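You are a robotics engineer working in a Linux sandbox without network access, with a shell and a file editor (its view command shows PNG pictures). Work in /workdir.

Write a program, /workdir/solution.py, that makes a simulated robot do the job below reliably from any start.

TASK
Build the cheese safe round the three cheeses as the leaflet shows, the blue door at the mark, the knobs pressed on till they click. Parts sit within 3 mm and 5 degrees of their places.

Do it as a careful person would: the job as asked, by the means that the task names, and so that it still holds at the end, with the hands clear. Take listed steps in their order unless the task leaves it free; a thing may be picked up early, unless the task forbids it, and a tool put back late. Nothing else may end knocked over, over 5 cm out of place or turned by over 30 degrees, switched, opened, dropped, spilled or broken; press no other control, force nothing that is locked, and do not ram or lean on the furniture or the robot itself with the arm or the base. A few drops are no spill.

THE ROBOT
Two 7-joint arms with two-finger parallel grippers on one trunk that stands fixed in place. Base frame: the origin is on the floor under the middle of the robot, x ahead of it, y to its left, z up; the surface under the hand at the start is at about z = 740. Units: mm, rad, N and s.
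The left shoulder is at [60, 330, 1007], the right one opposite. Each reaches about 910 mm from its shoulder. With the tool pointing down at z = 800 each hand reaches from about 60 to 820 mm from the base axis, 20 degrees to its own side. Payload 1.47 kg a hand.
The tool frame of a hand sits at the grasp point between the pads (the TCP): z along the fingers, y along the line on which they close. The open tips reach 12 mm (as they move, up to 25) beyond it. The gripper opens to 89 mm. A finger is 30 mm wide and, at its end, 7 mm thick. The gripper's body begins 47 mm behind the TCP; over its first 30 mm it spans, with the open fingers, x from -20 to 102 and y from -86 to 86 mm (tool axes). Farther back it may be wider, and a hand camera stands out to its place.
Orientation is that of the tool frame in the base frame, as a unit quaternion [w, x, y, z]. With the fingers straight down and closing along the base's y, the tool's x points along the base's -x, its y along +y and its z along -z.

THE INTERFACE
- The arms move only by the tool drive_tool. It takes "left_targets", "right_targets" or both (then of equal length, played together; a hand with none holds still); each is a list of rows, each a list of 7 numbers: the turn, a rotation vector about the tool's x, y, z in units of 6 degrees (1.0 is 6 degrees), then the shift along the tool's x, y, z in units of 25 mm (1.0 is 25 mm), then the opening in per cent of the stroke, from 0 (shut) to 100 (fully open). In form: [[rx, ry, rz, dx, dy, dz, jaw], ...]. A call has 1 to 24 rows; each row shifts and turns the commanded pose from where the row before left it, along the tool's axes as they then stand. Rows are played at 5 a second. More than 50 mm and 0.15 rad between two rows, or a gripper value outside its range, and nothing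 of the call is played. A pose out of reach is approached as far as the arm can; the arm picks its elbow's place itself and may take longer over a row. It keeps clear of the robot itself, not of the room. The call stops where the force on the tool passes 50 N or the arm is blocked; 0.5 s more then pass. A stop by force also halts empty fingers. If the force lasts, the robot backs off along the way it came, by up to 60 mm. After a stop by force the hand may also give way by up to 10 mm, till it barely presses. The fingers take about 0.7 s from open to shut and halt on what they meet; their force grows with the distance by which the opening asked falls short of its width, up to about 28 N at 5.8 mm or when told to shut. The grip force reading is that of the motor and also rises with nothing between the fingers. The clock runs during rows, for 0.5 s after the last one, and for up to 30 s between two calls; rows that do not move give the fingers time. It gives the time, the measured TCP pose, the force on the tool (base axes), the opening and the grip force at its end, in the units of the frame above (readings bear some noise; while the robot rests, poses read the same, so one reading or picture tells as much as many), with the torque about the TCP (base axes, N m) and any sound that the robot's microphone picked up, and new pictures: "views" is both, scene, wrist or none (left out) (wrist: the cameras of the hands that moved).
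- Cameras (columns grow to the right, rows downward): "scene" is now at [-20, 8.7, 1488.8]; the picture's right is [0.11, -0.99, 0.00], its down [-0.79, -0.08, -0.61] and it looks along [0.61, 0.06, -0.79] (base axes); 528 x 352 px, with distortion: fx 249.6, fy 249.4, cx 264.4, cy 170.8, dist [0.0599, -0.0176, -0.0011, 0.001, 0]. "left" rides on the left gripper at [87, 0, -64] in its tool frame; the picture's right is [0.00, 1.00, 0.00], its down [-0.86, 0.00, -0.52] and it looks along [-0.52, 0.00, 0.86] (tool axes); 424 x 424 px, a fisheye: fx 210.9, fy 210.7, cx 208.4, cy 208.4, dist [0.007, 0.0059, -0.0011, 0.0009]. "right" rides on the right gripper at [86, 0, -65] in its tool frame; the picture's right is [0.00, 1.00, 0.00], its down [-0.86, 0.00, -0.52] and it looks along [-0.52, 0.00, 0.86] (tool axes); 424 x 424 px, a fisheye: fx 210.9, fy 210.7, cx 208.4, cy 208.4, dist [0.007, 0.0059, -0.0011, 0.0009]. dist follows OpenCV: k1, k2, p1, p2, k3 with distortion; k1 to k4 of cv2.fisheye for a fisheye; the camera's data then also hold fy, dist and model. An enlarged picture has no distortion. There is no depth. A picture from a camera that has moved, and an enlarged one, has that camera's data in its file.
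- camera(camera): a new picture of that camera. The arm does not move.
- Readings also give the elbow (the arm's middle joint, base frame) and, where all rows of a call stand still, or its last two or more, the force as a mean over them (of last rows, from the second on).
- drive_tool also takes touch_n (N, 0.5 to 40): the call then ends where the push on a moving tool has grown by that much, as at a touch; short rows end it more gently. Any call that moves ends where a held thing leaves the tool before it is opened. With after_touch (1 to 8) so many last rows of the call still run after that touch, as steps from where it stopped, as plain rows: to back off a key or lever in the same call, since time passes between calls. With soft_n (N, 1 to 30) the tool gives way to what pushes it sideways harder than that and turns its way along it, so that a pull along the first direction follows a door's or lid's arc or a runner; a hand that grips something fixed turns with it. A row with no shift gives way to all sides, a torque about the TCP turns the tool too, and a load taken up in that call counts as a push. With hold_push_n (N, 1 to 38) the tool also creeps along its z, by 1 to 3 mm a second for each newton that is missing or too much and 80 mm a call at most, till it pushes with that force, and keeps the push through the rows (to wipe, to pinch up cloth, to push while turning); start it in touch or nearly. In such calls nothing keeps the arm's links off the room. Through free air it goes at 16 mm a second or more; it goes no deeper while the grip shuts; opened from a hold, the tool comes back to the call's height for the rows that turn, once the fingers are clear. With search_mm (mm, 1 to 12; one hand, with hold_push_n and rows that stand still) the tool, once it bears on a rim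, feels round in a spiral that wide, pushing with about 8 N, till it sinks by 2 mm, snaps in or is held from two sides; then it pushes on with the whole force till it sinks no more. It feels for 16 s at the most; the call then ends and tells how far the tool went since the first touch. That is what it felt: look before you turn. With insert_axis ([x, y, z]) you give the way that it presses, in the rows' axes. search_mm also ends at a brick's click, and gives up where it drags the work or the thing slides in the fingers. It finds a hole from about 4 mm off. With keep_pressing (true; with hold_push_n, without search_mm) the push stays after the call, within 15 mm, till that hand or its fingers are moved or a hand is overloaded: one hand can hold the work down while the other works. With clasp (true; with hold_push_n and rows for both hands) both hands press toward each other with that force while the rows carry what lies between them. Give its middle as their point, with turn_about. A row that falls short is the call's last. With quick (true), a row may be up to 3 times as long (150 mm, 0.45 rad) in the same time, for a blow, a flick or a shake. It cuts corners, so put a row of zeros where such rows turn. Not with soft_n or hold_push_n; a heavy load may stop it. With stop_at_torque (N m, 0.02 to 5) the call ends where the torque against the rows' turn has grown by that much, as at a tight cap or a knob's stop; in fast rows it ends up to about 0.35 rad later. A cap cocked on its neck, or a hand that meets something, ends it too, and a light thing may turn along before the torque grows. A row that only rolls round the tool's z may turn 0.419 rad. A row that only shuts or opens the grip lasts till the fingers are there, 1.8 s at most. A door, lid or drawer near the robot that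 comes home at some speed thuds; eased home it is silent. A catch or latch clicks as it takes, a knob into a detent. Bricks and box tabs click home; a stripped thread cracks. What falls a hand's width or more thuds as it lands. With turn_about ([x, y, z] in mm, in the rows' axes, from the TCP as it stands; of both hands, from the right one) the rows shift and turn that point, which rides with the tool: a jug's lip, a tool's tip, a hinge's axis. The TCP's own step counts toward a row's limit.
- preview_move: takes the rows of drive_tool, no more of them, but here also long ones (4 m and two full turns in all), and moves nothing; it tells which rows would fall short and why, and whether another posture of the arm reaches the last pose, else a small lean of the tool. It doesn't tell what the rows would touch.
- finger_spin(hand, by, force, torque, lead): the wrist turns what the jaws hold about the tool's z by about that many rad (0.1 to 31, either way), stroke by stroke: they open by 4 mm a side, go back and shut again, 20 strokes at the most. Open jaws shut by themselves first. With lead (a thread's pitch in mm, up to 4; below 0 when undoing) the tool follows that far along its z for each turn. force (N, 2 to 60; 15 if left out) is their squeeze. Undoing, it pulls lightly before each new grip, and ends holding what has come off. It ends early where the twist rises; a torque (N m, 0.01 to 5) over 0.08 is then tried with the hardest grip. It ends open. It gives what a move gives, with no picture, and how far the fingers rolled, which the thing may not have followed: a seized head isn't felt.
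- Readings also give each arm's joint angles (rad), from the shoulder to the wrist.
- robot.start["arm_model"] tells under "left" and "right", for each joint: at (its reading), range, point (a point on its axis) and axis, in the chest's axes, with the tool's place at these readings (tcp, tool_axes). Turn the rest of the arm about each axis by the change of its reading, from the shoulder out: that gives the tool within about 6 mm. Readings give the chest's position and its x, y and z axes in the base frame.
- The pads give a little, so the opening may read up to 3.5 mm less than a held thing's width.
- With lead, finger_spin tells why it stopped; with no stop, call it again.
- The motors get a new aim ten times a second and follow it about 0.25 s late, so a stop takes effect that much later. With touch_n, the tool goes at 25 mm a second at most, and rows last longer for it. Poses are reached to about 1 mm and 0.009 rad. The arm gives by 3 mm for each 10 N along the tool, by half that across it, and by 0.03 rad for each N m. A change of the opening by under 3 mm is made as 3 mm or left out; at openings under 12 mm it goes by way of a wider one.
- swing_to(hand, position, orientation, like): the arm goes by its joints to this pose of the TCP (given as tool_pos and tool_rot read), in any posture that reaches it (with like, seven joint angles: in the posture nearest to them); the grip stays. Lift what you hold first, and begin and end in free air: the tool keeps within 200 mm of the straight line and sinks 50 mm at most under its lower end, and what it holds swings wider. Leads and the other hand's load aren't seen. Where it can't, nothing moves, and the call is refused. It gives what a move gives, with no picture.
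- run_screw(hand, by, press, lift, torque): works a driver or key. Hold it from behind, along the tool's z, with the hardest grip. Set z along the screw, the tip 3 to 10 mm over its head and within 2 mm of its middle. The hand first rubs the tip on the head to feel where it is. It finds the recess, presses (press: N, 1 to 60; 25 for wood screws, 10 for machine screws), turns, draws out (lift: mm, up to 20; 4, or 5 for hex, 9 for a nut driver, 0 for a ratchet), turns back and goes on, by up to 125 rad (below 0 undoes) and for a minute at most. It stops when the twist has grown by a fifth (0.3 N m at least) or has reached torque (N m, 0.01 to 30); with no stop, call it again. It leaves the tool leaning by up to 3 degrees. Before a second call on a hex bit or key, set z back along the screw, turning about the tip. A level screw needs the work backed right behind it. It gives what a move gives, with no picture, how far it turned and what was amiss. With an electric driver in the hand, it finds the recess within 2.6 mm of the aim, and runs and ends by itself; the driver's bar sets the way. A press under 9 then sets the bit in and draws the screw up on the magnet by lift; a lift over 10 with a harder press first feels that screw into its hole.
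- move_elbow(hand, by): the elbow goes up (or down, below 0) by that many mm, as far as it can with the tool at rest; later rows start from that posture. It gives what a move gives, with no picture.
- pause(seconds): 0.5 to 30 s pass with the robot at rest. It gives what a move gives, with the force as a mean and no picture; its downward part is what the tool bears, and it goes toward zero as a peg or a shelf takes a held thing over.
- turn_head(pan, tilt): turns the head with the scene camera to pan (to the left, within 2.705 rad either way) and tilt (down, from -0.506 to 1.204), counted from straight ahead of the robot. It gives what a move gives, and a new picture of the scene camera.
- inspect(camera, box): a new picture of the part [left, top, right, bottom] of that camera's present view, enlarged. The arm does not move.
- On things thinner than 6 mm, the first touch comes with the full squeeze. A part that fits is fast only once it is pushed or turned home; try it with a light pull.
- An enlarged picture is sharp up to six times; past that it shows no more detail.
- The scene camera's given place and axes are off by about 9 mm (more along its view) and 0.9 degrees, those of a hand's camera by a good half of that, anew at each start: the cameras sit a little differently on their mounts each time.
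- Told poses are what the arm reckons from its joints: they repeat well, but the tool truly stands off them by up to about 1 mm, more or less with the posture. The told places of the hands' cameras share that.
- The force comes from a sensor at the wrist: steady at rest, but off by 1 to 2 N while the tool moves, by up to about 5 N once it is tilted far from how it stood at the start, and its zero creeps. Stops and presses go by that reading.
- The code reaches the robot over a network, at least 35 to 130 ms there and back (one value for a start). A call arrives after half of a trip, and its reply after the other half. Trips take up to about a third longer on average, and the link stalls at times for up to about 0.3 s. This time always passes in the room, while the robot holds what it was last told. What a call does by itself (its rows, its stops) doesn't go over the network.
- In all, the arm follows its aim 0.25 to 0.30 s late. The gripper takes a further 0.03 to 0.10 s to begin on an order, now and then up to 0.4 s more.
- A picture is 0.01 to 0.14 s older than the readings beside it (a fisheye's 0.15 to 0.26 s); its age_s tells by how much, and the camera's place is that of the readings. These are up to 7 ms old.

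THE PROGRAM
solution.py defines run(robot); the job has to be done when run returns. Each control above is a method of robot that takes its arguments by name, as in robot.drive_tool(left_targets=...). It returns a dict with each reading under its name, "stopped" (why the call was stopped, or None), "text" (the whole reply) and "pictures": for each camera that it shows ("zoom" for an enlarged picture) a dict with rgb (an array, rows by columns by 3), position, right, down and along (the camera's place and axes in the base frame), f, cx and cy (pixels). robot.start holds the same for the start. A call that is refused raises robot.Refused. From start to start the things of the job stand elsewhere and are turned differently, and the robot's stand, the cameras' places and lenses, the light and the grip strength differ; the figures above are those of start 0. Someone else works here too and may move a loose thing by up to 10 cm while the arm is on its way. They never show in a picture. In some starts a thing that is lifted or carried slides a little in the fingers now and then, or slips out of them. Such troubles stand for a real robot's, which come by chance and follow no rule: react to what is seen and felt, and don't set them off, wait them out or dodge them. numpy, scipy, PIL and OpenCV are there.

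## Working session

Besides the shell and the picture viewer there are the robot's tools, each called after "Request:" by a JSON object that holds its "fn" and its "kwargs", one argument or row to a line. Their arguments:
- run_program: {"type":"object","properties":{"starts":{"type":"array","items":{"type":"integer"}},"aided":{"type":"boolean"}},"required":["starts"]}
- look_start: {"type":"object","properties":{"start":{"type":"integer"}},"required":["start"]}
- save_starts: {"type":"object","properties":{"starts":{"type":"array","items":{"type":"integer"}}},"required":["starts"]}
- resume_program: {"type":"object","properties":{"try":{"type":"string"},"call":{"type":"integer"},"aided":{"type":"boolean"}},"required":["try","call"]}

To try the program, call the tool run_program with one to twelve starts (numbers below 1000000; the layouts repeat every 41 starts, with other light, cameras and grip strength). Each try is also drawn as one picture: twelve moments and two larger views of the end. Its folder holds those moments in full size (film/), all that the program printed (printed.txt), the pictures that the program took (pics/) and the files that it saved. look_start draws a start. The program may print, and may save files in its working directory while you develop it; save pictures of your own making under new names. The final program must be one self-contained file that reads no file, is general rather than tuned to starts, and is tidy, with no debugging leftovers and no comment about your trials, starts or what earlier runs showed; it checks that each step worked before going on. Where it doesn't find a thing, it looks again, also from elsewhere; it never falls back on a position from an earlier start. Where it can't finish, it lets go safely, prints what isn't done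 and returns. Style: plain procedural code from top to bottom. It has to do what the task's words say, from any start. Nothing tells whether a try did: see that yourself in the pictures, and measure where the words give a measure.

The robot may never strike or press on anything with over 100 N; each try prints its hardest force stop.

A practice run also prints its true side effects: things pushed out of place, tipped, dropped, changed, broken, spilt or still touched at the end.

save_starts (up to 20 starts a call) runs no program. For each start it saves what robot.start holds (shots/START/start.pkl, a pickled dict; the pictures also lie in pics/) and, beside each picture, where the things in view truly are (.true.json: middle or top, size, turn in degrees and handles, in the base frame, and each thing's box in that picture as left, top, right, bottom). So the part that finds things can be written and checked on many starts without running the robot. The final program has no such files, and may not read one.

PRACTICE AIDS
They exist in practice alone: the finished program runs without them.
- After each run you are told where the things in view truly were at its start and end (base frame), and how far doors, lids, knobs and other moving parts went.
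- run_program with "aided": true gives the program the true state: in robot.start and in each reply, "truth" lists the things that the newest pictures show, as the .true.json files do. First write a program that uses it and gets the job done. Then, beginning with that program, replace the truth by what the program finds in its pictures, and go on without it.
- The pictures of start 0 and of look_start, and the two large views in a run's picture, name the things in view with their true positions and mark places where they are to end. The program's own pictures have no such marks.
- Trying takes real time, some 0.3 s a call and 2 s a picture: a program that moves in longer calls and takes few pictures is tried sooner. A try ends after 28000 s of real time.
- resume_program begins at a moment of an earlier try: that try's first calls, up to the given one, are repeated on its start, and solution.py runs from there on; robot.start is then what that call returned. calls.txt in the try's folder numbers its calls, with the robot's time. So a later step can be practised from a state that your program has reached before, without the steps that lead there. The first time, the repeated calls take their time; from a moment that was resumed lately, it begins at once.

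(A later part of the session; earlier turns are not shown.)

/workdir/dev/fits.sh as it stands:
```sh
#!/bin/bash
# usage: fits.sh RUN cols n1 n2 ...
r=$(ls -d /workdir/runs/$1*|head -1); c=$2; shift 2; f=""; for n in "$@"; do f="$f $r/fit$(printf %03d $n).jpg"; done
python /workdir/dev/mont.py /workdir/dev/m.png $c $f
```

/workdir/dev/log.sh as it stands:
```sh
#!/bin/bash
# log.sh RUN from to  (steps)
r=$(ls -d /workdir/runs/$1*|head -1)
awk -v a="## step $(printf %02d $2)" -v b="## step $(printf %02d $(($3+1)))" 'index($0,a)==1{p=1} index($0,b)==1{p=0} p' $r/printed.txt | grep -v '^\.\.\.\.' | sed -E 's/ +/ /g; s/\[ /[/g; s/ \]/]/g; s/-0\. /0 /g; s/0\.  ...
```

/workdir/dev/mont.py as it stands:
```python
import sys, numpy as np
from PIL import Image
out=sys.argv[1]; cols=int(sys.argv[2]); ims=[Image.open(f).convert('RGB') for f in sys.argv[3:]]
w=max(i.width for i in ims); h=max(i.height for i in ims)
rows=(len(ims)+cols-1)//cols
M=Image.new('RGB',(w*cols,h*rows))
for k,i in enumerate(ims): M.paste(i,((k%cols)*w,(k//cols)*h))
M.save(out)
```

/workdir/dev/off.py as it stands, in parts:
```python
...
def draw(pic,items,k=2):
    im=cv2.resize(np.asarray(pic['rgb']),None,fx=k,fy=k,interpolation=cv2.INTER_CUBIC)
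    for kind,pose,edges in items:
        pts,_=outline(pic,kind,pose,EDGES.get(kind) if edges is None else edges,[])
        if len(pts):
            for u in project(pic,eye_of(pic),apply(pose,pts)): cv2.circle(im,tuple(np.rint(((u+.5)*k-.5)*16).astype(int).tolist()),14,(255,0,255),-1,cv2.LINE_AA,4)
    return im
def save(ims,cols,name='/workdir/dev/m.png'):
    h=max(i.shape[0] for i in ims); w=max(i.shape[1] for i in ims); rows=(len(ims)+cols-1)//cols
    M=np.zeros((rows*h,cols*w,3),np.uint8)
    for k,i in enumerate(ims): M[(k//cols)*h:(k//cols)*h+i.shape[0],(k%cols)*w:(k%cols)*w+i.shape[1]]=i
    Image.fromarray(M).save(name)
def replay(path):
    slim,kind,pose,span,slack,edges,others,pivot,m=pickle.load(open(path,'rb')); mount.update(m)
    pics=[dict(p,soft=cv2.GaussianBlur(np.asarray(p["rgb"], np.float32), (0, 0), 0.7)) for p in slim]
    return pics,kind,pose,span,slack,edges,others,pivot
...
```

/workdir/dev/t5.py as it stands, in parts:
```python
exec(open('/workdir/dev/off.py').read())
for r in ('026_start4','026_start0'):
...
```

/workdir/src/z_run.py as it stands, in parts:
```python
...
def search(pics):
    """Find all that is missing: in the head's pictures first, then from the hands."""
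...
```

Request:
{"fn": "run_program", "kwargs": {
  "starts": [4,0,9,7]
}}

```text
start 4: the program ran to its end; ended at 774 s after 500 calls; force stops 0; side effects: none; picture: runs/028_start4/film.png
truly, at the start (base frame, mm): cheese safe base middle [710.0, 60.0, 757.0], turned -82.0 degrees; small round cheese middle [536.0, -163.0, 758.0], turned 112.0 degrees; small round cheese middle [550.0, -266.0, 758.0], turned 65.0 degrees; small round cheese middle [518.0, -412.0, 758.0], turned 3.0 degrees; grooved post middle [532.0, 328.0, 831.0], turned -92.0 degrees; grooved post middle [530.0, 268.0, 831.0], turned -92.0 degrees; grooved post middle [527.0, 208.0, 831.0], turned 88.0 degrees; grooved post middle [525.0, 148.0, 831.0], turned -2.0 degrees; gauze panel middle [662.0, 306.0, 810.0], turned -94.0 degrees; gauze panel middle [704.0, 303.0, 810.0], turned -94.0 degrees; gauze panel middle [746.0, 300.0, 810.0], turned -94.0 degrees; sliding door panel middle [790.0, 297.0, 829.0], turned -94.0 degrees; cheese safe roof middle [722.0, -242.0, 757.0], turned -10.0 degrees; post knob middle [507.0, 28.0, 750.0], turned 169.0 degrees; post knob middle [553.0, 42.0, 750.0], turned 58.0 degrees; post knob middle [518.0, -35.0, 750.0], turned 143.0 degrees
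truly, at the end (base frame, mm): cheese safe base middle [572.0, 2.0, 757.0], turned -180.0 degrees; small round cheese middle [570.0, -29.0, 788.0], turned 114.0 degrees; small round cheese middle [534.0, 33.0, 788.0], turned 82.0 degrees; small round cheese middle [607.0, 32.0, 788.0], turned 94.0 degrees; grooved post middle [652.0, 82.0, 837.0], turned -180.0 degrees; grooved post middle [492.0, -78.0, 837.0], turned 0.0 degrees; grooved post middle [491.0, 82.0, 837.0], turned -90.0 degrees; grooved post middle [652.0, -79.0, 837.0], turned 90.0 degrees; gauze panel middle [652.0, 1.0, 834.0], turned 90.0 degrees; gauze panel middle [573.0, -78.0, 834.0], turned 180.0 degrees; gauze panel middle [492.0, 1.0, 834.0], turned 90.0 degrees; sliding door panel middle [572.0, 83.0, 853.0], turned -180.0 degrees; cheese safe roof middle [572.0, 2.0, 917.0], turned -180.0 degrees; post knob middle [656.0, 86.0, 921.0], turned -163.0 degrees; post knob middle [488.0, -82.0, 921.0], turned 43.0 degrees; post knob middle [487.0, 86.0, 921.0], turned 127.0 degrees
...............................................................................................................................................................................................................................................................................................................................................................................................................................
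.......................................................................................................................................................................................................................................................................................................................................................................................................................................................................................................................................................................................................................................................................................................................................................................................................................................................................................................................................................................................................................................
.......................................................................................................................................................................................................................................................................................................................................................................................................................................................................................................................................................................................................................................................................................................................................................................................................................................................................................................................................................................................................................................
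== end 774.2 real 1104 fitted 16 troubles [(160, 'the cheese is not where it was')]

start 0: the program ran to its end; ended at 622 s after 410 calls; force stops 0; side effects: none; picture: runs/028_start0/film.png
truly, at the start (base frame, mm): cheese safe base middle [722.0, -12.0, 757.0], turned 105.0 degrees; small round cheese middle [464.0, -150.0, 758.0], turned 167.0 degrees; small round cheese middle [502.0, -291.0, 758.0], turned -84.0 degrees; small round cheese middle [472.0, -370.0, 758.0], turned -168.0 degrees; grooved post middle [523.0, 276.0, 831.0], turned -91.0 degrees; grooved post middle [522.0, 216.0, 831.0], turned -91.0 degrees; grooved post middle [521.0, 156.0, 831.0], turned 89.0 degrees; grooved post middle [520.0, 96.0, 831.0], turned -1.0 degrees; gauze panel middle [688.0, 324.0, 810.0], turned -127.0 degrees; gauze panel middle [722.0, 299.0, 810.0], turned -127.0 degrees; gauze panel middle [755.0, 273.0, 810.0], turned -127.0 degrees; sliding door panel middle [790.0, 247.0, 829.0], turned -127.0 degrees; cheese safe roof middle [755.0, -371.0, 757.0], turned -164.0 degrees; post knob middle [538.0, -17.0, 750.0], turned 158.0 degrees; post knob middle [433.0, 140.0, 750.0], turned 163.0 degrees; post knob middle [539.0, -70.0, 750.0], turned 62.0 degrees
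truly, at the end (base frame, mm): cheese safe base middle [519.0, -82.0, 757.0], turned 92.0 degrees; small round cheese middle [547.0, -43.0, 788.0], turned 140.0 degrees; small round cheese middle [553.0, -116.0, 788.0], turned -81.0 degrees; small round cheese middle [487.0, -84.0, 788.0], turned 150.0 degrees; grooved post middle [595.0, 2.0, 837.0], turned -178.0 degrees; grooved post middle [442.0, -165.0, 837.0], turned 2.0 degrees; grooved post middle [435.0, -5.0, 837.0], turned -88.0 degrees; grooved post middle [602.0, -158.0, 837.0], turned 92.0 degrees; gauze panel middle [521.0, -162.0, 834.0], turned -178.0 degrees; gauze panel middle [515.0, -1.0, 834.0], turned -178.0 degrees; gauze panel middle [451.0, -73.0, 842.0], turned 8.0 degrees; sliding door panel middle [790.0, 247.0, 829.0], turned -127.0 degrees; cheese safe roof middle [755.0, -371.0, 757.0], turned -164.0 degrees; post knob middle [517.0, -451.0, 750.0], turned 128.0 degrees; post knob middle [433.0, 140.0, 750.0], turned 163.0 degrees; post knob middle [480.0, -511.0, 750.0], turned 61.0 degrees
...............................................................................................................................................................................................................................
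.......................................................................................................................................................................................................................................................................................................................................................................................................................................................................................................................................................................................................................................................................................................................................................................................................................................................................................................................................................................................................................................
.......................................................................................................................................................................................................................................................................................................................................................................................................................................................................................................................................................................................................................................................................................................................................................................................................................................................................................................................................................................................................................................
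== end 622.0 real 913 fitted 10 troubles [(338, 'the post is not where it was'), (352, 'the post is not where it was'), (366, 'the post is not where it was'), (380, 'the post is not where it was'), (394, 'the post is not where it was'), (408, 'the post is not where it was')]

start 9: the program ran to its end; ended at 448 s after 295 calls; force stops 0; side effects: none; picture: runs/028_start9/film.png
truly, at the start (base frame, mm): cheese safe base middle [733.0, -3.0, 757.0], turned 41.0 degrees; small round cheese middle [462.0, -101.0, 758.0], turned -40.0 degrees; small round cheese middle [541.0, -326.0, 758.0], turned -147.0 degrees; small round cheese middle [654.0, -511.0, 758.0], turned -124.0 degrees; grooved post middle [561.0, 382.0, 831.0], turned -96.0 degrees; grooved post middle [554.0, 323.0, 831.0], turned -96.0 degrees; grooved post middle [547.0, 263.0, 831.0], turned 84.0 degrees; grooved post middle [540.0, 203.0, 831.0], turned -6.0 degrees; gauze panel middle [656.0, 321.0, 810.0], turned -108.0 degrees; gauze panel middle [696.0, 308.0, 810.0], turned -108.0 degrees; gauze panel middle [736.0, 295.0, 810.0], turned -108.0 degrees; sliding door panel middle [778.0, 281.0, 829.0], turned -108.0 degrees; cheese safe roof middle [729.0, -335.0, 757.0], turned -5.0 degrees; post knob middle [493.0, -36.0, 750.0], turned -147.0 degrees; post knob middle [512.0, 132.0, 750.0], turned 36.0 degrees; post knob middle [554.0, 39.0, 750.0], turned 16.0 degrees
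truly, at the end (base frame, mm): cheese safe base middle [581.0, 30.0, 757.0], turned 89.0 degrees; small round cheese middle [611.0, -8.0, 788.0], turned -40.0 degrees; small round cheese middle [612.0, 65.0, 788.0], turned -132.0 degrees; small round cheese middle [550.0, 29.0, 788.0], turned -155.0 degrees; grooved post middle [558.0, 385.0, 831.0], turned -103.0 degrees; grooved post middle [545.0, 326.0, 831.0], turned -102.0 degrees; grooved post middle [533.0, 268.0, 831.0], turned 78.0 degrees; grooved post middle [520.0, 209.0, 831.0], turned -12.0 degrees; gauze panel middle [656.0, 321.0, 810.0], turned -108.0 degrees; gauze panel middle [696.0, 308.0, 810.0], turned -108.0 degrees; gauze panel middle [736.0, 295.0, 810.0], turned -108.0 degrees; sliding door panel middle [778.0, 281.0, 829.0], turned -108.0 degrees; cheese safe roof middle [729.0, -335.0, 757.0], turned -5.0 degrees; post knob middle [530.0, -487.0, 750.0], turned -162.0 degrees; post knob middle [517.0, -416.0, 750.0], turned -23.0 degrees; post knob middle [553.0, -247.0, 750.0], turned -29.0 degrees
...................................................................................................................................................................................
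.......................................................................................................................................................................................................................................................................................................................................................................................................................................................................................................................................................................................................................................................................................................................................................................................................................................................................................................................................................................................................................................
.......................................................................................................................................................................................................................................................................................................................................................................................................................................................................................................................................................................................................................................................................................................................................................................................................................................................................................................................................................................................................................................
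== end 447.9 real 624 fitted 3 troubles [(200, 'the left camera does not see the base'), (216, 'the left camera does not see the base'), (232, 'the left camera does not see the base'), (248, 'the left camera does not see the base'), (264, 'the left camera does not see the base'), (293, 'the post is not where it was')]

start 7: the program ran to its end; ended at 599 s after 429 calls; force stops 0; side effects: none; picture: runs/028_start7/film.png
truly, at the start (base frame, mm): cheese safe base middle [659.0, 78.0, 757.0], turned -139.0 degrees; small round cheese middle [432.0, -143.0, 758.0], turned 122.0 degrees; small round cheese middle [477.0, -235.0, 758.0], turned -80.0 degrees; small round cheese middle [448.0, -362.0, 758.0], turned -122.0 degrees; grooved post middle [550.0, 503.0, 831.0], turned -88.0 degrees; grooved post middle [552.0, 443.0, 831.0], turned -88.0 degrees; grooved post middle [553.0, 383.0, 831.0], turned 92.0 degrees; grooved post middle [555.0, 323.0, 831.0], turned 2.0 degrees; gauze panel middle [669.0, 356.0, 810.0], turned -97.0 degrees; gauze panel middle [711.0, 350.0, 810.0], turned -97.0 degrees; gauze panel middle [752.0, 345.0, 810.0], turned -97.0 degrees; sliding door panel middle [796.0, 339.0, 829.0], turned -97.0 degrees; cheese safe roof middle [666.0, -281.0, 757.0], turned 29.0 degrees; post knob middle [482.0, 95.0, 750.0], turned -178.0 degrees; post knob middle [463.0, 131.0, 750.0], turned 7.0 degrees; post knob middle [464.0, 50.0, 750.0], turned -134.0 degrees
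truly, at the end (base frame, mm): cheese safe base middle [549.0, 101.0, 757.0], turned -165.0 degrees; small round cheese middle [558.0, 71.0, 788.0], turned 122.0 degrees; small round cheese middle [577.0, 141.0, 788.0], turned -80.0 degrees; small round cheese middle [509.0, 121.0, 788.0], turned 178.0 degrees; grooved post middle [648.0, 44.0, 837.0], turned 105.0 degrees; grooved post middle [606.0, 198.0, 837.0], turned -165.0 degrees; grooved post middle [493.0, 3.0, 837.0], turned 15.0 degrees; grooved post middle [563.0, 247.0, 780.0], turned 2.0 degrees; gauze panel middle [669.0, 356.0, 810.0], turned -97.0 degrees; gauze panel middle [711.0, 350.0, 810.0], turned -97.0 degrees; gauze panel middle [752.0, 345.0, 810.0], turned -97.0 degrees; sliding door panel middle [796.0, 339.0, 829.0], turned -97.0 degrees; cheese safe roof middle [666.0, -281.0, 757.0], turned 29.0 degrees; post knob middle [555.0, -475.0, 750.0], turned 176.0 degrees; post knob middle [518.0, -415.0, 750.0], turned -54.0 degrees; post knob middle [469.0, -475.0, 750.0], turned -164.0 degrees
....................................................................................................................................
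.......................................................................................................................................................................................................................................................................................................................................................................................................................................................................................................................................................................................................................................................................................................................................................................................................................................................................................................................................................................................................................................
.......................................................................................................................................................................................................................................................................................................................................................................................................................................................................................................................................................................................................................................................................................................................................................................................................................................................................................................................................................................................................................................
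== end 598.9 real 882 fitted 6 troubles [(260, 'the post does not go into its place'), (298, 'the post does not go into its place'), (347, 'the post is not where it was'), (363, 'the post is not where it was'), (379, 'the post is not where it was'), (395, 'the post is not where it was'), (411, 'the post is not where it was'), (427, 'the post is not where it was')]
```

```bash
cd /workdir; dev/log.sh 028_start0 12 13 | head -32; echo ------; dev/log.sh 028_start7 9 9 | grep -v follow | head -75
```

```text
## step 12 install panel
 [305] grasp cost 13.5 left panel 3 at [753.88 273.69 746.] tilt 21
 [309] fit#103 panel rack d[-0.79 -0.32 0 0 0 -0.1] share 0.92 at [737.41 287.25 740.] -127.4
 [309] fit#104 panel rack d[-0.8 -0.32 0 0 0 -0.1] share 0.92 at [737.41 287.25 740.] -127.4
 [311] fit#105 panel d[0.02 -0.03 0 0 0 0.04] share 0.94 at [754.05 274.49 746.] -127.4
 [314] set_jaw t=473.0 ['left', 0.0] -> pos [728.9 240.9 882.] F [0.2 0.2 -0.2] w 6.0 g 27.5 
 [319] fit#106 panel d[0 -0.82 0 -0.19 0 -0.3] share 0.79 at [491.63 -68.88 931.13] 86.3
 [319] fit#107 panel d[3.5 0.26 -4.95 0.22 1.41 -0.11] share 0.67 at [491.87 -60.49 933.48] 86.3
 [319] fit#108 base d[-0.18 -0.19 0 0 0 0.02] share 1.00 at [528.69 -72.18 740.] 86.2
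 [319] fit#109 base d[-0.17 -0.19 0 0 0 0.01] share 1.00 at [528.69 -72.17 740.] 86.2
 [319] fit#110 post d[-0.5 -0.07 0 0 0 0.13] share 0.95 at [443.25 -146.83 770.] -4.3
 [319] fit#111 post d[-0.42 -0.32 0 0 0 -0.28] share 0.92 at [454.07 13.23 770.] -93.7
 mouth [0.03 0.18 130 0 0 -0.03] half 73.21
 [323] settle t=488.0 ['left'] -> pos [451.7 -23.4 1035.3] F [-0.6 0.2 2.9] w 6.0 g 27.5 miss [-0.06 0.3 0.71] rot [-0.18 0.68 0.39]
 [324] dip t=489.2 ['left', 4.5] -> True pos [451.4 -23.5 1030.6] F [-0.3 0 2.8] w 6.0 g 27.8 
 [325] settle t=490.2 ['left'] -> pos [451.3 -23.8 1030.2] F [-0.1 0 2.7] w 6.0 g 27.4 miss [-0.04 -0.3 -0.56] rot [-0.08 0.36 -0.12]
 [326] dip t=491.4 ['left', 4.5] -> True pos [451.9 -23.5 1026.6] F [-0.3 1.1 3.3] w 6.0 g 27.1 
 [329] lower t=500.1 ['left', 12.0] -> -8.63 pos [450.8 -27.8 894.4] F [0.2 2. 1.3] w 6.0 g 27.2 
 [330] set_jaw t=501.2 ['left', 28.0] -> pos [450.5 -29.6 893.1] F [-0.4 -0.3 -0.4] w 28.0 g 0.0 
== 12: call 331 t=502.2 real 745 q [0.97 0.11 -0.34]
## step 13 inspect_safe
 [336] fit#112 base d[-1.81 2.24 0 0 0 1.36] share 0.36 at [526.33 -73.84 740.] 87.5
 [336] fit#113 base d[-11.49 9.26 0 0 0 6.64] share 0.78 at [518.69 -83.03 740.] 92.8
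 [336] fit#114 post d[-1.29 -0.78 0 0 0 0.66] share 0.98 at [595.75 1.68 770.] -177.7
 [336] fit#115 post d[-0.37 1.96 0 0 0 -0.84] share 0.95 at [441.99 -165.12 770.] 1.5
 [336] fit#116 post d[-1.77 0.76 0 0 0 1.15] share 0.53 at [435.36 -5.02 770.] -85.9
 [338] follow base False [518.69 -83.03] -> [518.69 -83.03]
!! [338] t=516.1 TROUBLE ('the post is not where it was',) in locate < inspect_safe < persist < persist < build < run
 [347] follow base False [518.69 -83.03] -> [518.69 -83.03]
 [347] follow roof False [755.57 -372.17] -> [755.57 -372.17]
 [347] follow post rack False [519.88 185.77] -> [519.88 185.77]
 [347] follow panel rack False [737.41 287.25] -> [737.41 287.25]
------
## step 09 install post
 [340] grasp cost 1.7 left post 4 at [554.96 322.01 764.] tilt 0
 [343] fit#110 post rack d[-0.07 0.19 0 0 0 -0.04] share 0.91 at [552.58 411.98 740.] -88.4
 [343] fit#111 post rack d[-0.06 0.19 0 0 0 -0.04] share 0.91 at [552.59 411.97 740.] -88.4
 [345] fit#112 post d[-0.12 0.6 0 0 0 -1.] share 0.00 at [554.95 322.68 764.] 0.5
!! [347] t=495.7 TROUBLE ('the post is not where it was',) in locate < pick_up < install < persist < persist < build
 [356] grasp cost 1.9 left post 4 at [555.09 322.08 764.] tilt 0
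 [359] fit#113 post rack d[-0.37 -0.29 0 0 0 0.03] share 0.99 at [552.29 412.34 740.] -88.4
 [359] fit#114 post rack d[-0.37 -0.28 0 0 0 0.03] share 0.99 at [552.29 412.34 740.] -88.4
 [361] fit#115 post d[-0.99 1.04 0 0 0 0.12] share 0.31 at [553.82 323.45 764.] 1.7
!! [363] t=516.2 TROUBLE ('the post is not where it was',) in locate < pick_up < install < persist < persist < build
 [372] grasp cost 1.9 left post 4 at [554.84 322.44 764.] tilt 0
 [375] fit#116 post rack d[0.21 0.06 0 0 0 -0.01] share 0.99 at [552.35 412.13 740.] -88.4
 [375] fit#117 post rack d[0.24 0.06 0 0 0 -0.01] share 0.99 at [552.36 412.1 740.] -88.4
 [377] fit#118 post d[-1.01 1.16 0 0 0 0.15] share 0.31 at [553.85 323.37 764.] 1.7
!! [379] t=535.5 TROUBLE ('the post is not where it was',) in locate < pick_up < install < persist < persist < build
 [388] grasp cost 1.9 left post 4 at [554.89 322.24 764.] tilt 0
 [391] fit#119 post rack d[0.11 0.05 0 0 0 -0.01] share 1.00 at [552.41 412.02 740.] -88.4
 [391] fit#120 post rack d[0.11 0.05 0 0 0 -0.01] share 1.00 at [552.41 412.03 740.] -88.4
 [393] fit#121 post d[-1.49 2.3 0 0 0 0.12] share 0.29 at [553.37 324.39 764.] 1.7
!! [395] t=554.9 TROUBLE ('the post is not where it was',) in locate < pick_up < install < persist < persist < build
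 [404] grasp cost 1.9 left post 4 at [554.93 322.13 764.] tilt 0
 [407] fit#122 post rack d[0.22 -0.23 0 0 0 0.02] share 1.00 at [552.18 411.8 740.] -88.4
 [407] fit#123 post rack d[0.22 -0.23 0 0 0 0.02] share 1.00 at [552.18 411.8 740.] -88.4
 [409] fit#124 post d[-1.18 0.59 0 0 0 0.14] share 0.31 at [553.53 322.45 764.] 1.7
!! [411] t=574.4 TROUBLE ('the post is not where it was',) in locate < pick_up < install < persist < persist < build
 [420] grasp cost 1.9 left post 4 at [554.73 321.9 764.] tilt 0
 [423] fit#125 post rack d[-0.52 0.24 0 0 0 0.01] share 1.00 at [552.4 412.32 740.] -88.4
 [423] fit#126 post rack d[-0.52 0.24 0 0 0 0.02] share 1.00 at [552.4 412.32 740.] -88.4
 [425] fit#127 post d[-1.25 0.02 0 0 0 0.15] share 0.31 at [553.73 322.41 764.] 1.7
!! [427] t=593.7 TROUBLE ('the post is not where it was',) in locate < pick_up < install < persist < persist < build
Stopped because the post is not where it was. Not done: post 4, panel 1, panel 2, panel 3, roof, knob 1, knob 2, knob 3, knob 4, door.
base 549.4,99.1,-165.2 | roof 665.3,-281.6,29.2 | post rack 552.4,412.3,-88.4 | panel rack 731.7,346.8,-97.8 | panel 1 669.2,355.3,-97.8 | panel 2 710.8,349.6,-97.8 | pan
== end 598.9 real 882 fitted 6 troubles [(260, 'the post does not go into its place'), (298, 'the post does not go into its place'), (347, 'the post is not where it was')
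```

```bash
cd /workdir && dev/log.sh 028_start7 8 8 | grep -v "follow\|post rack" | W=150 cut -c1-150 | head -60; dev/fits.sh 028_start0 3 106 107 113
```

```text
## step 08 install post
 [205] grasp cost 1.9 left post 4 at [554.72 322.11 764.] tilt 0
 [210] fit#68 post d[0.16 -0.06 0 0 0 -0.1] share 1.00 at [555.58 321.57 764.] 1.6
 [213] set_jaw t=351.7 ['left', 0.0] -> pos [554.9 320.4 879.4] F [0.5 -0.4 -0.8] w 24.0 g 24.3 
 [217] fit#69 post d[0 0.37 0 -0.31 0 -0.01] share 0.31 at [492.26 1.43 815.72] 15.1
 [217] fit#70 post d[0.4 0.17 -0.61 -0.04 0.4 0.01] share 0.44 at [492.36 0.2 816.32] 15.1
 [217] fit#71 base d[-0.59 0.46 0 0 0 -0.02] share 1.00 at [549.56 98.9 740.] -165.1
 [217] fit#72 base d[-0.59 0.46 0 0 0 -0.02] share 1.00 at [549.56 98.9 740.] -165.1
 [225] settle t=365.1 ['left'] -> pos [491.2 0.5 902.6] F [1.1 0.3 2.5] w 24.0 g 24.1 miss [1.54 -0.28 2.2] rot [-0.16 -0.52 -0.12]
 [226] lower t=366.4 ['left', 8.0] -> 17.8 pos [491. 0 902.6] F [0.4 -0.7 0.2] w 24.0 g 23.6 
 [229] fit#73 post d[0 0.05 0 -0.08 0 0.01] share 0.32 at [488.13 0.92 790.41] 14.8
 [229] fit#74 post d[2.62 -0.09 0.36 -0.17 -1.97 0.08] share 0.69 at [487.56 2.14 790.12] 14.7
 [231] settle t=370.6 ['left'] -> pos [495.1 4.7 904.1] F [0.4 -0.4 -1.2] w 24.0 g 23.7 miss [-0.38 -0.59 0.98] rot [-0.21 -0.09 0.04]
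 [232] lower t=371.9 ['left', 8.0] -> 18.02 pos [495.4 4.3 903.1] F [0.4 -0.5 -0.7] w 24.0 g 23.5 
 [235] fit#75 post d[0 0.17 0 -0.21 0 0.15] share 0.62 at [494.46 1.91 790.92] 14.8
 [235] fit#76 post d[1.65 0.28 -0.83 -0.09 0.37 -0.05] share 0.63 at [494.63 -0.51 791.82] 14.8
 [243] settle t=381.0 ['left'] -> pos [492.1 3.6 904.4] F [0.3 -0.1 -1.] w 24.0 g 24.0 miss [-0.48 0.55 -0.16] rot [0.13 0.03 -0.06]
 [244] lower t=382.4 ['left', 8.0] -> 18.26 pos [492.2 3.3 902.5] F [0.1 -0.2 -0.2] w 24.0 g 23.6 
 [247] fit#77 post d[0 -0.12 0 -0.14 0 -0.02] share 0.59 at [490.94 0.11 791.37] 14.9
 [247] fit#78 post d[1.68 0.17 -0.81 0.39 1.08 0.02] share 0.58 at [492.53 -3.42 792.28] 14.8
 [250] settle t=387.1 ['left'] -> pos [492.8 8. 903.2] F [0 -0.4 -1.1] w 24.0 g 23.6 miss [-0.16 0.49 0.22] rot [-0.01 0.07 -0.06]
 [251] lower t=388.4 ['left', 8.0] -> 19.29 pos [492.8 7.8 902.7] F [0.8 -0.5 -0.7] w 24.0 g 24.2 
 [254] fit#79 post d[0 -0.07 0 0.13 0 -0.05] share 0.41 at [492.9 2.17 792.09] 14.9
 [254] fit#80 post d[-3.51 -0.49 1.31 -0.27 -2.85 0.1] share 0.72 at [490.47 11. 790.65] 14.8
 [256] settle t=392.4 ['left'] -> pos [493.8 0.4 904.9] F [0.3 -0.6 -1.3] w 24.0 g 23.9 miss [0.07 0 0.01] rot [0.27 -0.02 0.23]
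 [257] lower t=393.8 ['left', 8.0] -> 17.39 pos [494.3 0 902.3] F [0.4 -0.5 -0.5] w 24.0 g 23.0 
 [260] fit#81 post d[0 0.1 0 0.12 0 -0.02] share 0.34 at [493.39 -0.98 790.59] 15.1
 [260] fit#82 post d[1.15 0.15 -0.19 -0.13 0.27 0.01] share 0.69 at [493.43 -2.7 790.84] 15.1
!! [260] t=395.8 TROUBLE ('the post does not go into its place',) in set_in < put_post < install < persist < persist < build
 [263] fit#83 post d[0 -0.03 0 -0.09 0 -0.09] share 0.46 at [492.79 1.17 815.84] 14.7
 [263] fit#84 post d[-0.73 -0.08 0.13 0.09 -0.28 0.04] share 0.65 at [492.71 2.48 815.66] 14.7
 [263] fit#85 base d[-0.09 -0.09 0 0 0 -0.] share 1.00 at [549.62 99.01 740.] -165.1
 [263] fit#86 base d[-0.09 -0.09 0 0 0 -0.] share 1.00 at [549.62 99.01 740.] -165.1
 [264] settle t=399.6 ['left'] -> pos [493.2 3.5 905.3] F [0.5 -0.5 -1.] w 24.0 g 24.0 miss [0.42 0.23 -0.48] rot [-0.11 0.13 0.28]
 [265] lower t=401.0 ['left', 8.0] -> 17.78 pos [493.3 3. 902.6] F [-0.1 -0.4 -0.2] w 24.0 g 23.6 
 [268] fit#87 post d[0 0.23 0 -0.11 0 0.07] share 0.60 at [492.63 1.14 790.57] 15.1
 [268] fit#88 post d[2.46 0.45 -1.43 -0.17 0.65 0.06] share 0.70 at [492.83 -2.63 792.15] 15.0
 [270] settle t=404.9 ['left'] -> pos [496.6 6.6 903.1] F [0.3 -0.6 -1.4] w 24.0 g 23.7 miss [-0.02 0.25 0.19] rot [0 0.54 -0.44]
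 [271] lower t=406.2 ['left', 8.0] -> 19.5 pos [497. 6.2 902.8] F [0.2 -0.2 -0.2] w 24.0 g 24.3 
 [274] fit#89 post d[0 -0.5 0 0.02 0 -0.12] share 0.61 at [495.55 1.35 792.42] 14.6
 [274] fit#90 post d[2.01 0.37 -0.92 -0.21 0.88 -0.09] share 0.64 at [495.76 -2.44 793.51] 14.6
 [276] settle t=410.8 ['left'] -> pos [490.2 7.8 902.7] F [1.2 -1.1 1.4] w 24.0 g 23.9 miss [0.09 0.23 -0.4] rot [-0.35 -0.16 0.34]
 [277] lower t=412.1 ['left', 8.0] -> 20.37 pos [490.3 7.6 902.7] F [0.4 -0.7 0.6] w 24.0 g 23.5 
 [280] fit#91 post d[0 0.28 0 -0.03 0 0.1] share 0.59 at [490.08 1.12 793.26] 15.1
 [280] fit#92 post d[2.72 0.49 -1.08 -0.31 1.33 0.] share 0.58 at [490.41 -4.29 794.6] 15.1
 [287] settle t=420.3 ['left'] -> pos [491.8 12. 902.2] F [-0.3 0.3 12.7] w 24.0 g 24.0 miss [-0.43 0.27 -0.88] rot [0.12 -0.46 0.22]
 [288] lower t=421.6 ['left', 8.0] -> 19.45 pos [492.6 11.4 900.7] F [0.5 -0.3 -1.] w 24.0 g 23.8 
 [291] fit#93 post d[0 -0.14 0 -0.24 0 0.01] share 0.23 at [493.61 0.33 793.28] 14.9
 [291] fit#94 post d[-3.26 -0.42 -0.41 0.31 -3.72 -0.05] share 0.64 at [491.82 10.72 793.26] 15.1
 [294] settle t=427.2 ['left'] -> pos [493.2 4.6 902.] F [0.5 -0.5 -1.2] w 24.0 g 24.0 miss [0.15 0.14 -0.9] rot [0.28 -0.21 0.31]
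 [295] lower t=428.5 ['left', 8.0] -> 19.8 pos [493.6 4.7 900.9] F [0.2 -0.3 -0.3] w 24.0 g 24.0 
 [298] fit#95 post d[0 -0.1 0 -0.09 0 0.14] share 0.42 at [493.8 -0.84 792.59] 15.1
 [298] fit#96 post d[0.96 0.26 -0.78 -0.04 0.43 -0.05] share 0.63 at [493.93 -2.61 793.46] 15.1
!! [298] t=430.6 TROUBLE ('the post does not go into its place',) in set_in < put_post < install < persist < persist < build
 [301] fit#97 post d[0 -0.62 0 0.16 0 -0.05] share 0.37 at [557.03 320.8 802.01] 1.3
 [301] fit#98 post d[0.18 -0.09 0.49 -0.07 -0.35 0.1] share 0.55 at [556.98 321.26 801.5] 1.2
 [302] settle t=436.4 ['left'] -> pos [556.6 328.3 905.1] F [0.5 -0.5 -1.3] w 24.0 g 23.7 miss [-0.08 0.58 -0.4] rot [-0.08 -0.08 0.11]
 [303] lower t=437.9 ['left', 4.0] -> 20.3 pos [556.7 329.1 895.] F [0.5 -0.6 -0.9] w 24.0 g 24.0 
 [304] set_jaw t=439.0 ['left', 42.0] -> pos [556.8 329.1 894.9] F [0.5 -0.4 -0.5] w 42.4 g 0.1 
 [315] grasp cost 2.7 left post 3 at [553.85 381.47 764.] tilt 0
```

View /workdir/dev/m.png

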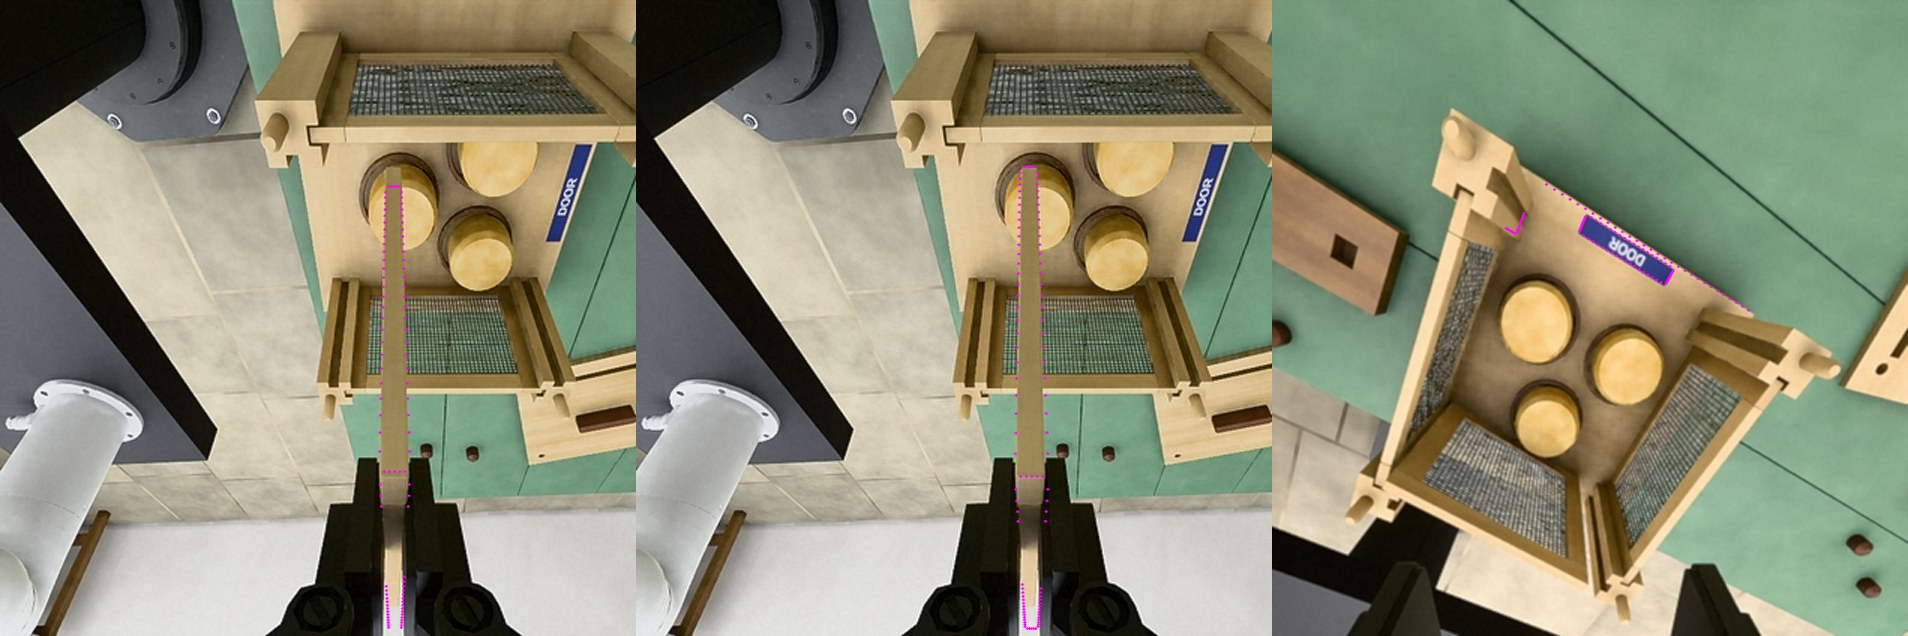

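```bash
cd /workdir && dev/log.sh 028_start7 6 7 | grep "fit.* post d\|lower\|settle" | cut -c1-140; cat > dev/t6.py <<'EOF'
exec(open('/workdir/dev/off.py').read())
ims=[]
for n in sys.argv[2:]:
    pics,kind,pose,span,slack,edges,others,pivot=replay(f'{glob.glob("runs/"+sys.argv[1]+"*")[0]}/fit{int(n):03d}.pkl')
    ims.append(draw(pics[0],[(kind,pose,edges)],1.5))
save(ims,3)
EOF
python dev/t6.py 028_start7 60 69 73
```

```text
 [165] fit#49 post d[-0.48 -0.19 0 0 0 0.29] share 1.00 at [549.23 502.03 764.] -88.1
 [173] fit#50 post d[0 -0.04 0 -0.11 0 0.13] share 0.44 at [647.47 42.57 814.9] 104.8
 [173] fit#51 post d[1.78 -0.08 4.05 0.02 0.01 -0.11] share 0.93 at [648.05 40.84 810.86] 104.9
 [175] settle t=296.2 ['left'] -> pos [647.8 42.8 909.6] F [0.4 -0.4 -1.2] w 24.0 g 23.8 miss [0.46 0.52 0.65] rot [-0.19 -0.38 -0.03]
 [176] lower t=298.0 ['left', 8.0] -> -0.25 pos [648.1 43.1 890.] F [-1.8 0.7 5.2] w 24.0 g 23.9 
 [180] fit#54 post d[-0.13 -0.36 0 0 0 0.45] share 0.93 at [647.94 42.53 770.] 105.4
 [186] fit#57 post d[-0.12 -0.16 0 0 0 0.05] share 0.83 at [554.93 322.06 764.] -88.3
 [191] fit#60 post d[-0.02 -0.14 0 0 0 0.13] share 1.00 at [551.32 441.96 764.] -88.2
 [198] fit#61 post d[0 1.05 0 -0.1 0 0.16] share 0.69 at [607.24 195.49 816.6] -165.2
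 [198] fit#62 post d[0.03 -0.05 0.42 -0.04 -0.03 0.] share 0.88 at [607.22 195.45 816.19] -165.2
 [200] settle t=332.1 ['left'] -> pos [605.7 198.6 906.] F [0 -0.4 -1.4] w 24.0 g 23.7 miss [0.51 -0.01 -0.09] rot [0.25 -0.05 -0.03]
 [201] lower t=334.2 ['left', 8.0] -> -0.31 pos [606. 198.1 885.6] F [-2.2 -0.5 4.1] w 24.0 g 24.2 
 [205] fit#65 post d[-0.62 -0.21 0 0 0 -0.07] share 0.93 at [606.12 197.46 770.] -165.2
```

View /workdir/dev/m.png

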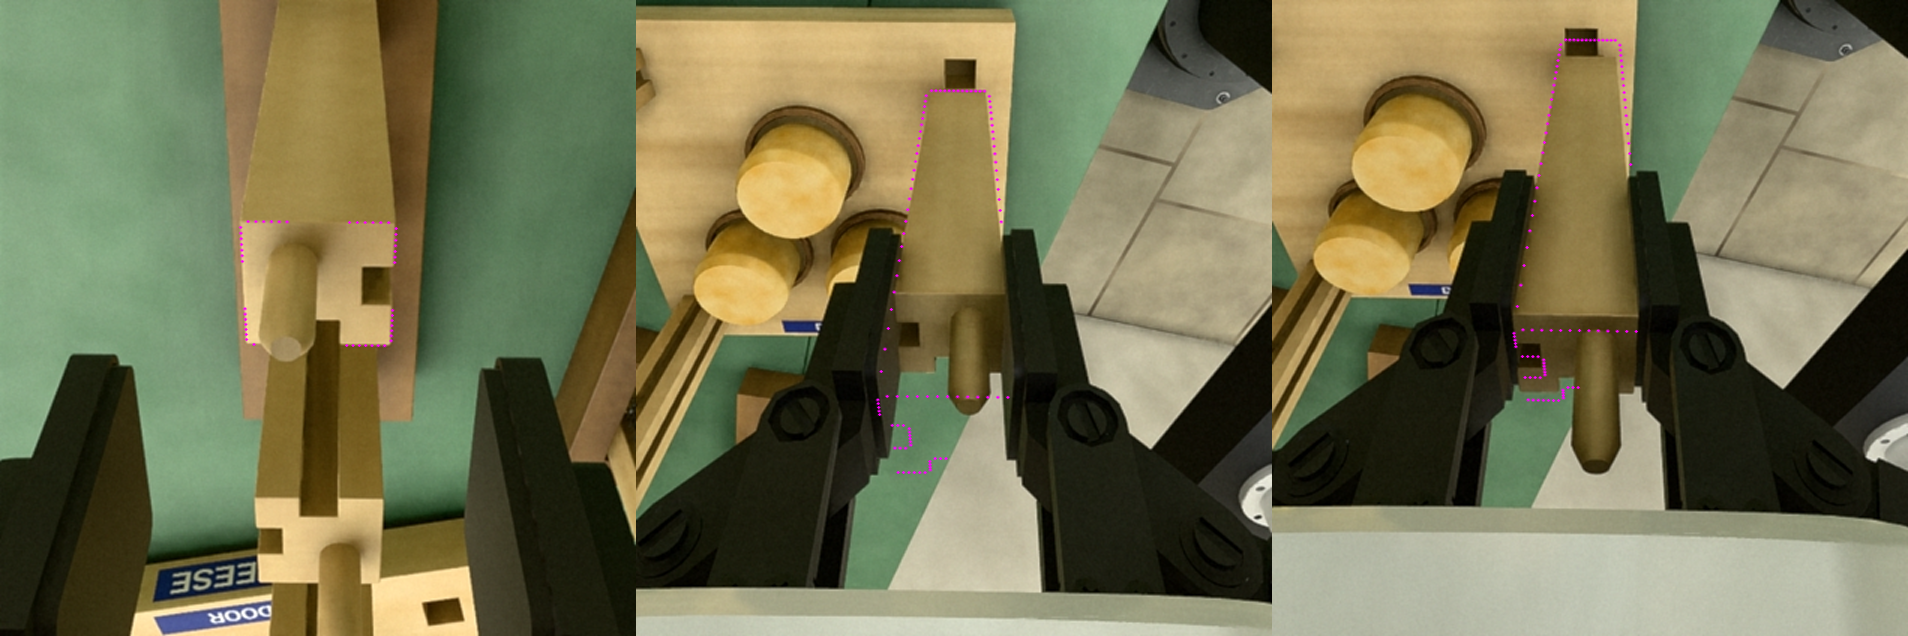

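```bash
cd /workdir && cat > dev/slides.py <<'EOF'
import re,sys,glob
for r in sys.argv[1:]:
  for d in sorted(glob.glob(f'/workdir/runs/{r}*')):
    out=[]; L=open(d+'/printed.txt').read().split('\n'); fresh=False; prev=None
    for l in L:
        if re.search(r"set_jaw.*, 0.0\]",l): fresh=True; prev=None
        m=re.search(r'fit#(\d+) (\w+) d\[(.*?)\] share (\S+)',l)
        if m and fresh and m[2] in('post','panel','door','roof','knob','cheese'):
            v=[float(x) for x in m[3].split()]
            if prev is None: prev=m; continue
            out.append(f"{m[2][:3]}#{m[1]}({v[0]:.0f},{v[2]:.0f},{v[4]:.0f}|{m[4][1:]})"); fresh=False
    print(d.split('/')[-1],' '.join(out))
EOF
python dev/slides.py 028; dev/log.sh 028_start9 2 2 | tail -22 | cut -c1-200;  dev/log.sh 028_start9 6 6 | head -14 | cut -c1-200
```

```text
028_start0 che#14(-0,0,-0|.79) kno#17(-0,1,0|.60) kno#20(-1,0,0|.60) kno#23(0,-1,0|.71) che#30(-1,1,0|.79) che#35(-0,-0,-0|.74) che#40(-1,-0,0|.75) pos#54(-2,-0,0|.90) pos#65(-2,0,-0|.98) pos#73(-2,0,0|.97) pos#81(-0,1,0|.93) pan#89(5,-0,-1|.90) pan#98(-0,0,-0|.95) pan#107(4,-5,1|.67)
028_start4 kno#14(-1,0,0|.64) kno#17(-1,-1,0|.68) kno#20(-0,-0,0|.50) kno#23(1,-1,0|.76) che#34(1,-1,-0|.64) che#39(0,-1,0|.67) che#45(0,-1,-0|.72) pos#55(-2,1,0|.93) pos#66(1,-0,0|.88) pos#74(0,-0,-0|.95) pos#82(-0,0,1|.89) pan#90(0,-0,0|.92) pan#99(0,1,-0|.94) pan#108(-1,0,-0|.95) roo#122(1,-0,0|.97) kno#127(-0,-1,0|.73) kno#132(0,-1,-0|.98) kno#137(-1,1,-0|.68) kno#142(-1,-1,0|.76) doo#149(2,-0,-1|.92)
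028_start7 kno#14(0,-1,-0|.67) kno#17(-2,-0,0|.67) kno#20(-1,0,-0|.50) kno#23(-2,1,0|.42) che#30(-1,-0,-0|.70) che#35(-0,0,0|.96) che#40(-1,-0,0|.71) pos#51(2,4,0|.93) pos#62(0,0,-0|.88) pos#70(0,-1,0|.44) pos#106(-0,2,0|.95)
028_start9 che#14(-2,1,0|.79) kno#17(-1,1,0|.72) kno#20(-1,1,-0|.52) kno#23(-1,1,0|.52) kno#26(-1,1,-0|.50) che#37(1,-1,-0|.62) che#42(0,-0,-0|.65) che#47(-1,1,0|.77)
 [88] fit#26 knob d[-1.16 -0.51 1.01 0.06 0 -0.] share 0.50 at [528.1 -487.99 778.79] -15.0
 [89] settle t=140.8 ['right'] -> pos [529.2 -488.2 788.8] F [0.1 0 -0.3] w 18.7 g 27.3 miss [-0.16 -0.15 0.01] rot [0.18 0.01 -0.01]
 [90] lower t=142.9 ['right', 4.0] -> -1.61 pos [529.7 -487.5 767.2] F [0 0 0.2] w 18.7 g 27.5 
 [91] set_jaw t=143.9 ['right', 42.0] -> pos [529.7 -487.4 767.2] F [0 0 0.] w 41.5 g 0.0 
 [95] fit#27 base d[-0.16 -0.02 0 0 0 0.11] share 0.87 at [732.49 -3.4 740.] 41.3
 [95] fit#28 base d[-0.15 -0.02 0 0 0 0.11] share 0.87 at [732.49 -3.4 740.] 41.3
 [98] set_jaw t=154.2 ['right', 14.0] -> pos [703.2 -65.7 799.6] F [0.2 0.2 0.] w 13.6 g 0.0 
 [101] set_jaw t=158.1 ['right', 0.0] -> pos [703.5 -64.7 796.6] F [0.4 1.6 0.] w 8.2 g 28.1 
 [114] set_jaw t=171.3 ['right', 19.0] -> pos [606.9 -33. 796.2] F [0.1 0 0.] w 19.0 g 0.0 
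 [118] fit#29 base d[-1.29 2.63 0 0 0 0.23] share 0.07 at [577.9 28.19 740.] 90.0
 [118] fit#30 base d[14.3 2.59 0 0 0 0.15] share 0.09 at [577.99 43.78 740.] 90.0
 [120] follow base True [580.54 29.47] -> [601.54 38.47]
 site [580 30.] from [601.54 38.47] turn 27 strain [6.32] []
 [123] fit#31 base d[-0.39 0.8 0 0 0 -0.15] share 0.95 at [600.65 38.5 740.] 62.7
 [123] fit#32 base d[-0.39 0.8 0 0 0 -0.15] share 0.95 at [600.65 38.5 740.] 62.7
 [126] set_jaw t=185.9 ['right', 34.0] -> pos [592.4 21.8 798.1] F [0 0.2 -0.1] w 34.3 g 0.1 
 [129] set_jaw t=189.5 ['right', 0.0] -> pos [591.6 22.5 796.2] F [-1.8 2. 0.3] w 27.2 g 28.0 
 [142] set_jaw t=203.4 ['right', 39.0] -> pos [579.3 11.6 797.3] F [0.1 0.3 -0.1] w 38.8 g 0.2 
 [146] fit#33 base d[-0.4 -0.38 0 0 0 -0.61] share 0.95 at [580.61 29.62 740.] 89.3
 [146] fit#34 base d[-0.4 -0.38 0 0 0 -0.61] share 0.95 at [580.61 29.61 740.] 89.3
== 02: call 146 t=207.2 real 299 q [0.04 0.78 0.94]
base 580.6,29.6,89.3 | roof 729.2,-335.1,-4.5 | post rack 550.1,293.1,-96.4 | post 1 560.2,382.6,-96.4 | post 2 553.5,323.0,-96.4 | post 3 546.8,263.3,-96.4 | post 4 540.
## step 06 install post
 [191] grasp cost 8.4 left post 4 at [540.04 203.72 764.] tilt 12
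 [197] fit#50 base d[2.51 -1.99 -6.74 -0.08 -0.06 1.49] share 0.98 at [584.7 34.11 733.26] 89.5
 [200] fit#51 base d[-1.87 1.75 0.41 -0.24 -0.26 1.47] share 0.46 at [578.88 31.3 740.41] 89.5
!! [200] t=294.6 TROUBLE ('the left camera does not see the base',) in calibrate < take_turn < pick_up < install < persist < persist
 [209] follow base False [584.7 34.11] -> [584.7 34.11]
 [209] follow roof False [729.21 -335.08] -> [729.21 -335.08]
 [209] follow post rack True [550.13 293.15] -> [526.13 293.15]
 [209] follow panel rack False [715.86 301.83] -> [715.86 301.83]
 [209] grasp cost 6.5 left post 4 at [506.74 205.26 764.] tilt 12
 [213] fit#52 base d[-2.47 -0.86 -1.12 -0.2 -0.04 1.45] share 0.52 at [581.48 30.61 738.88] 89.5
 [216] fit#53 base d[-4.44 -1.17 0.96 -0.31 -0.32 1.46] share 0.45 at [578.49 31.13 740.96] 89.5
!! [216] t=321.1 TROUBLE ('the left camera does not see the base',) in calibrate < take_turn < pick_up < install < persist < persist
 [225] follow base False [581.48 30.61] -> [581.48 30.61]
```

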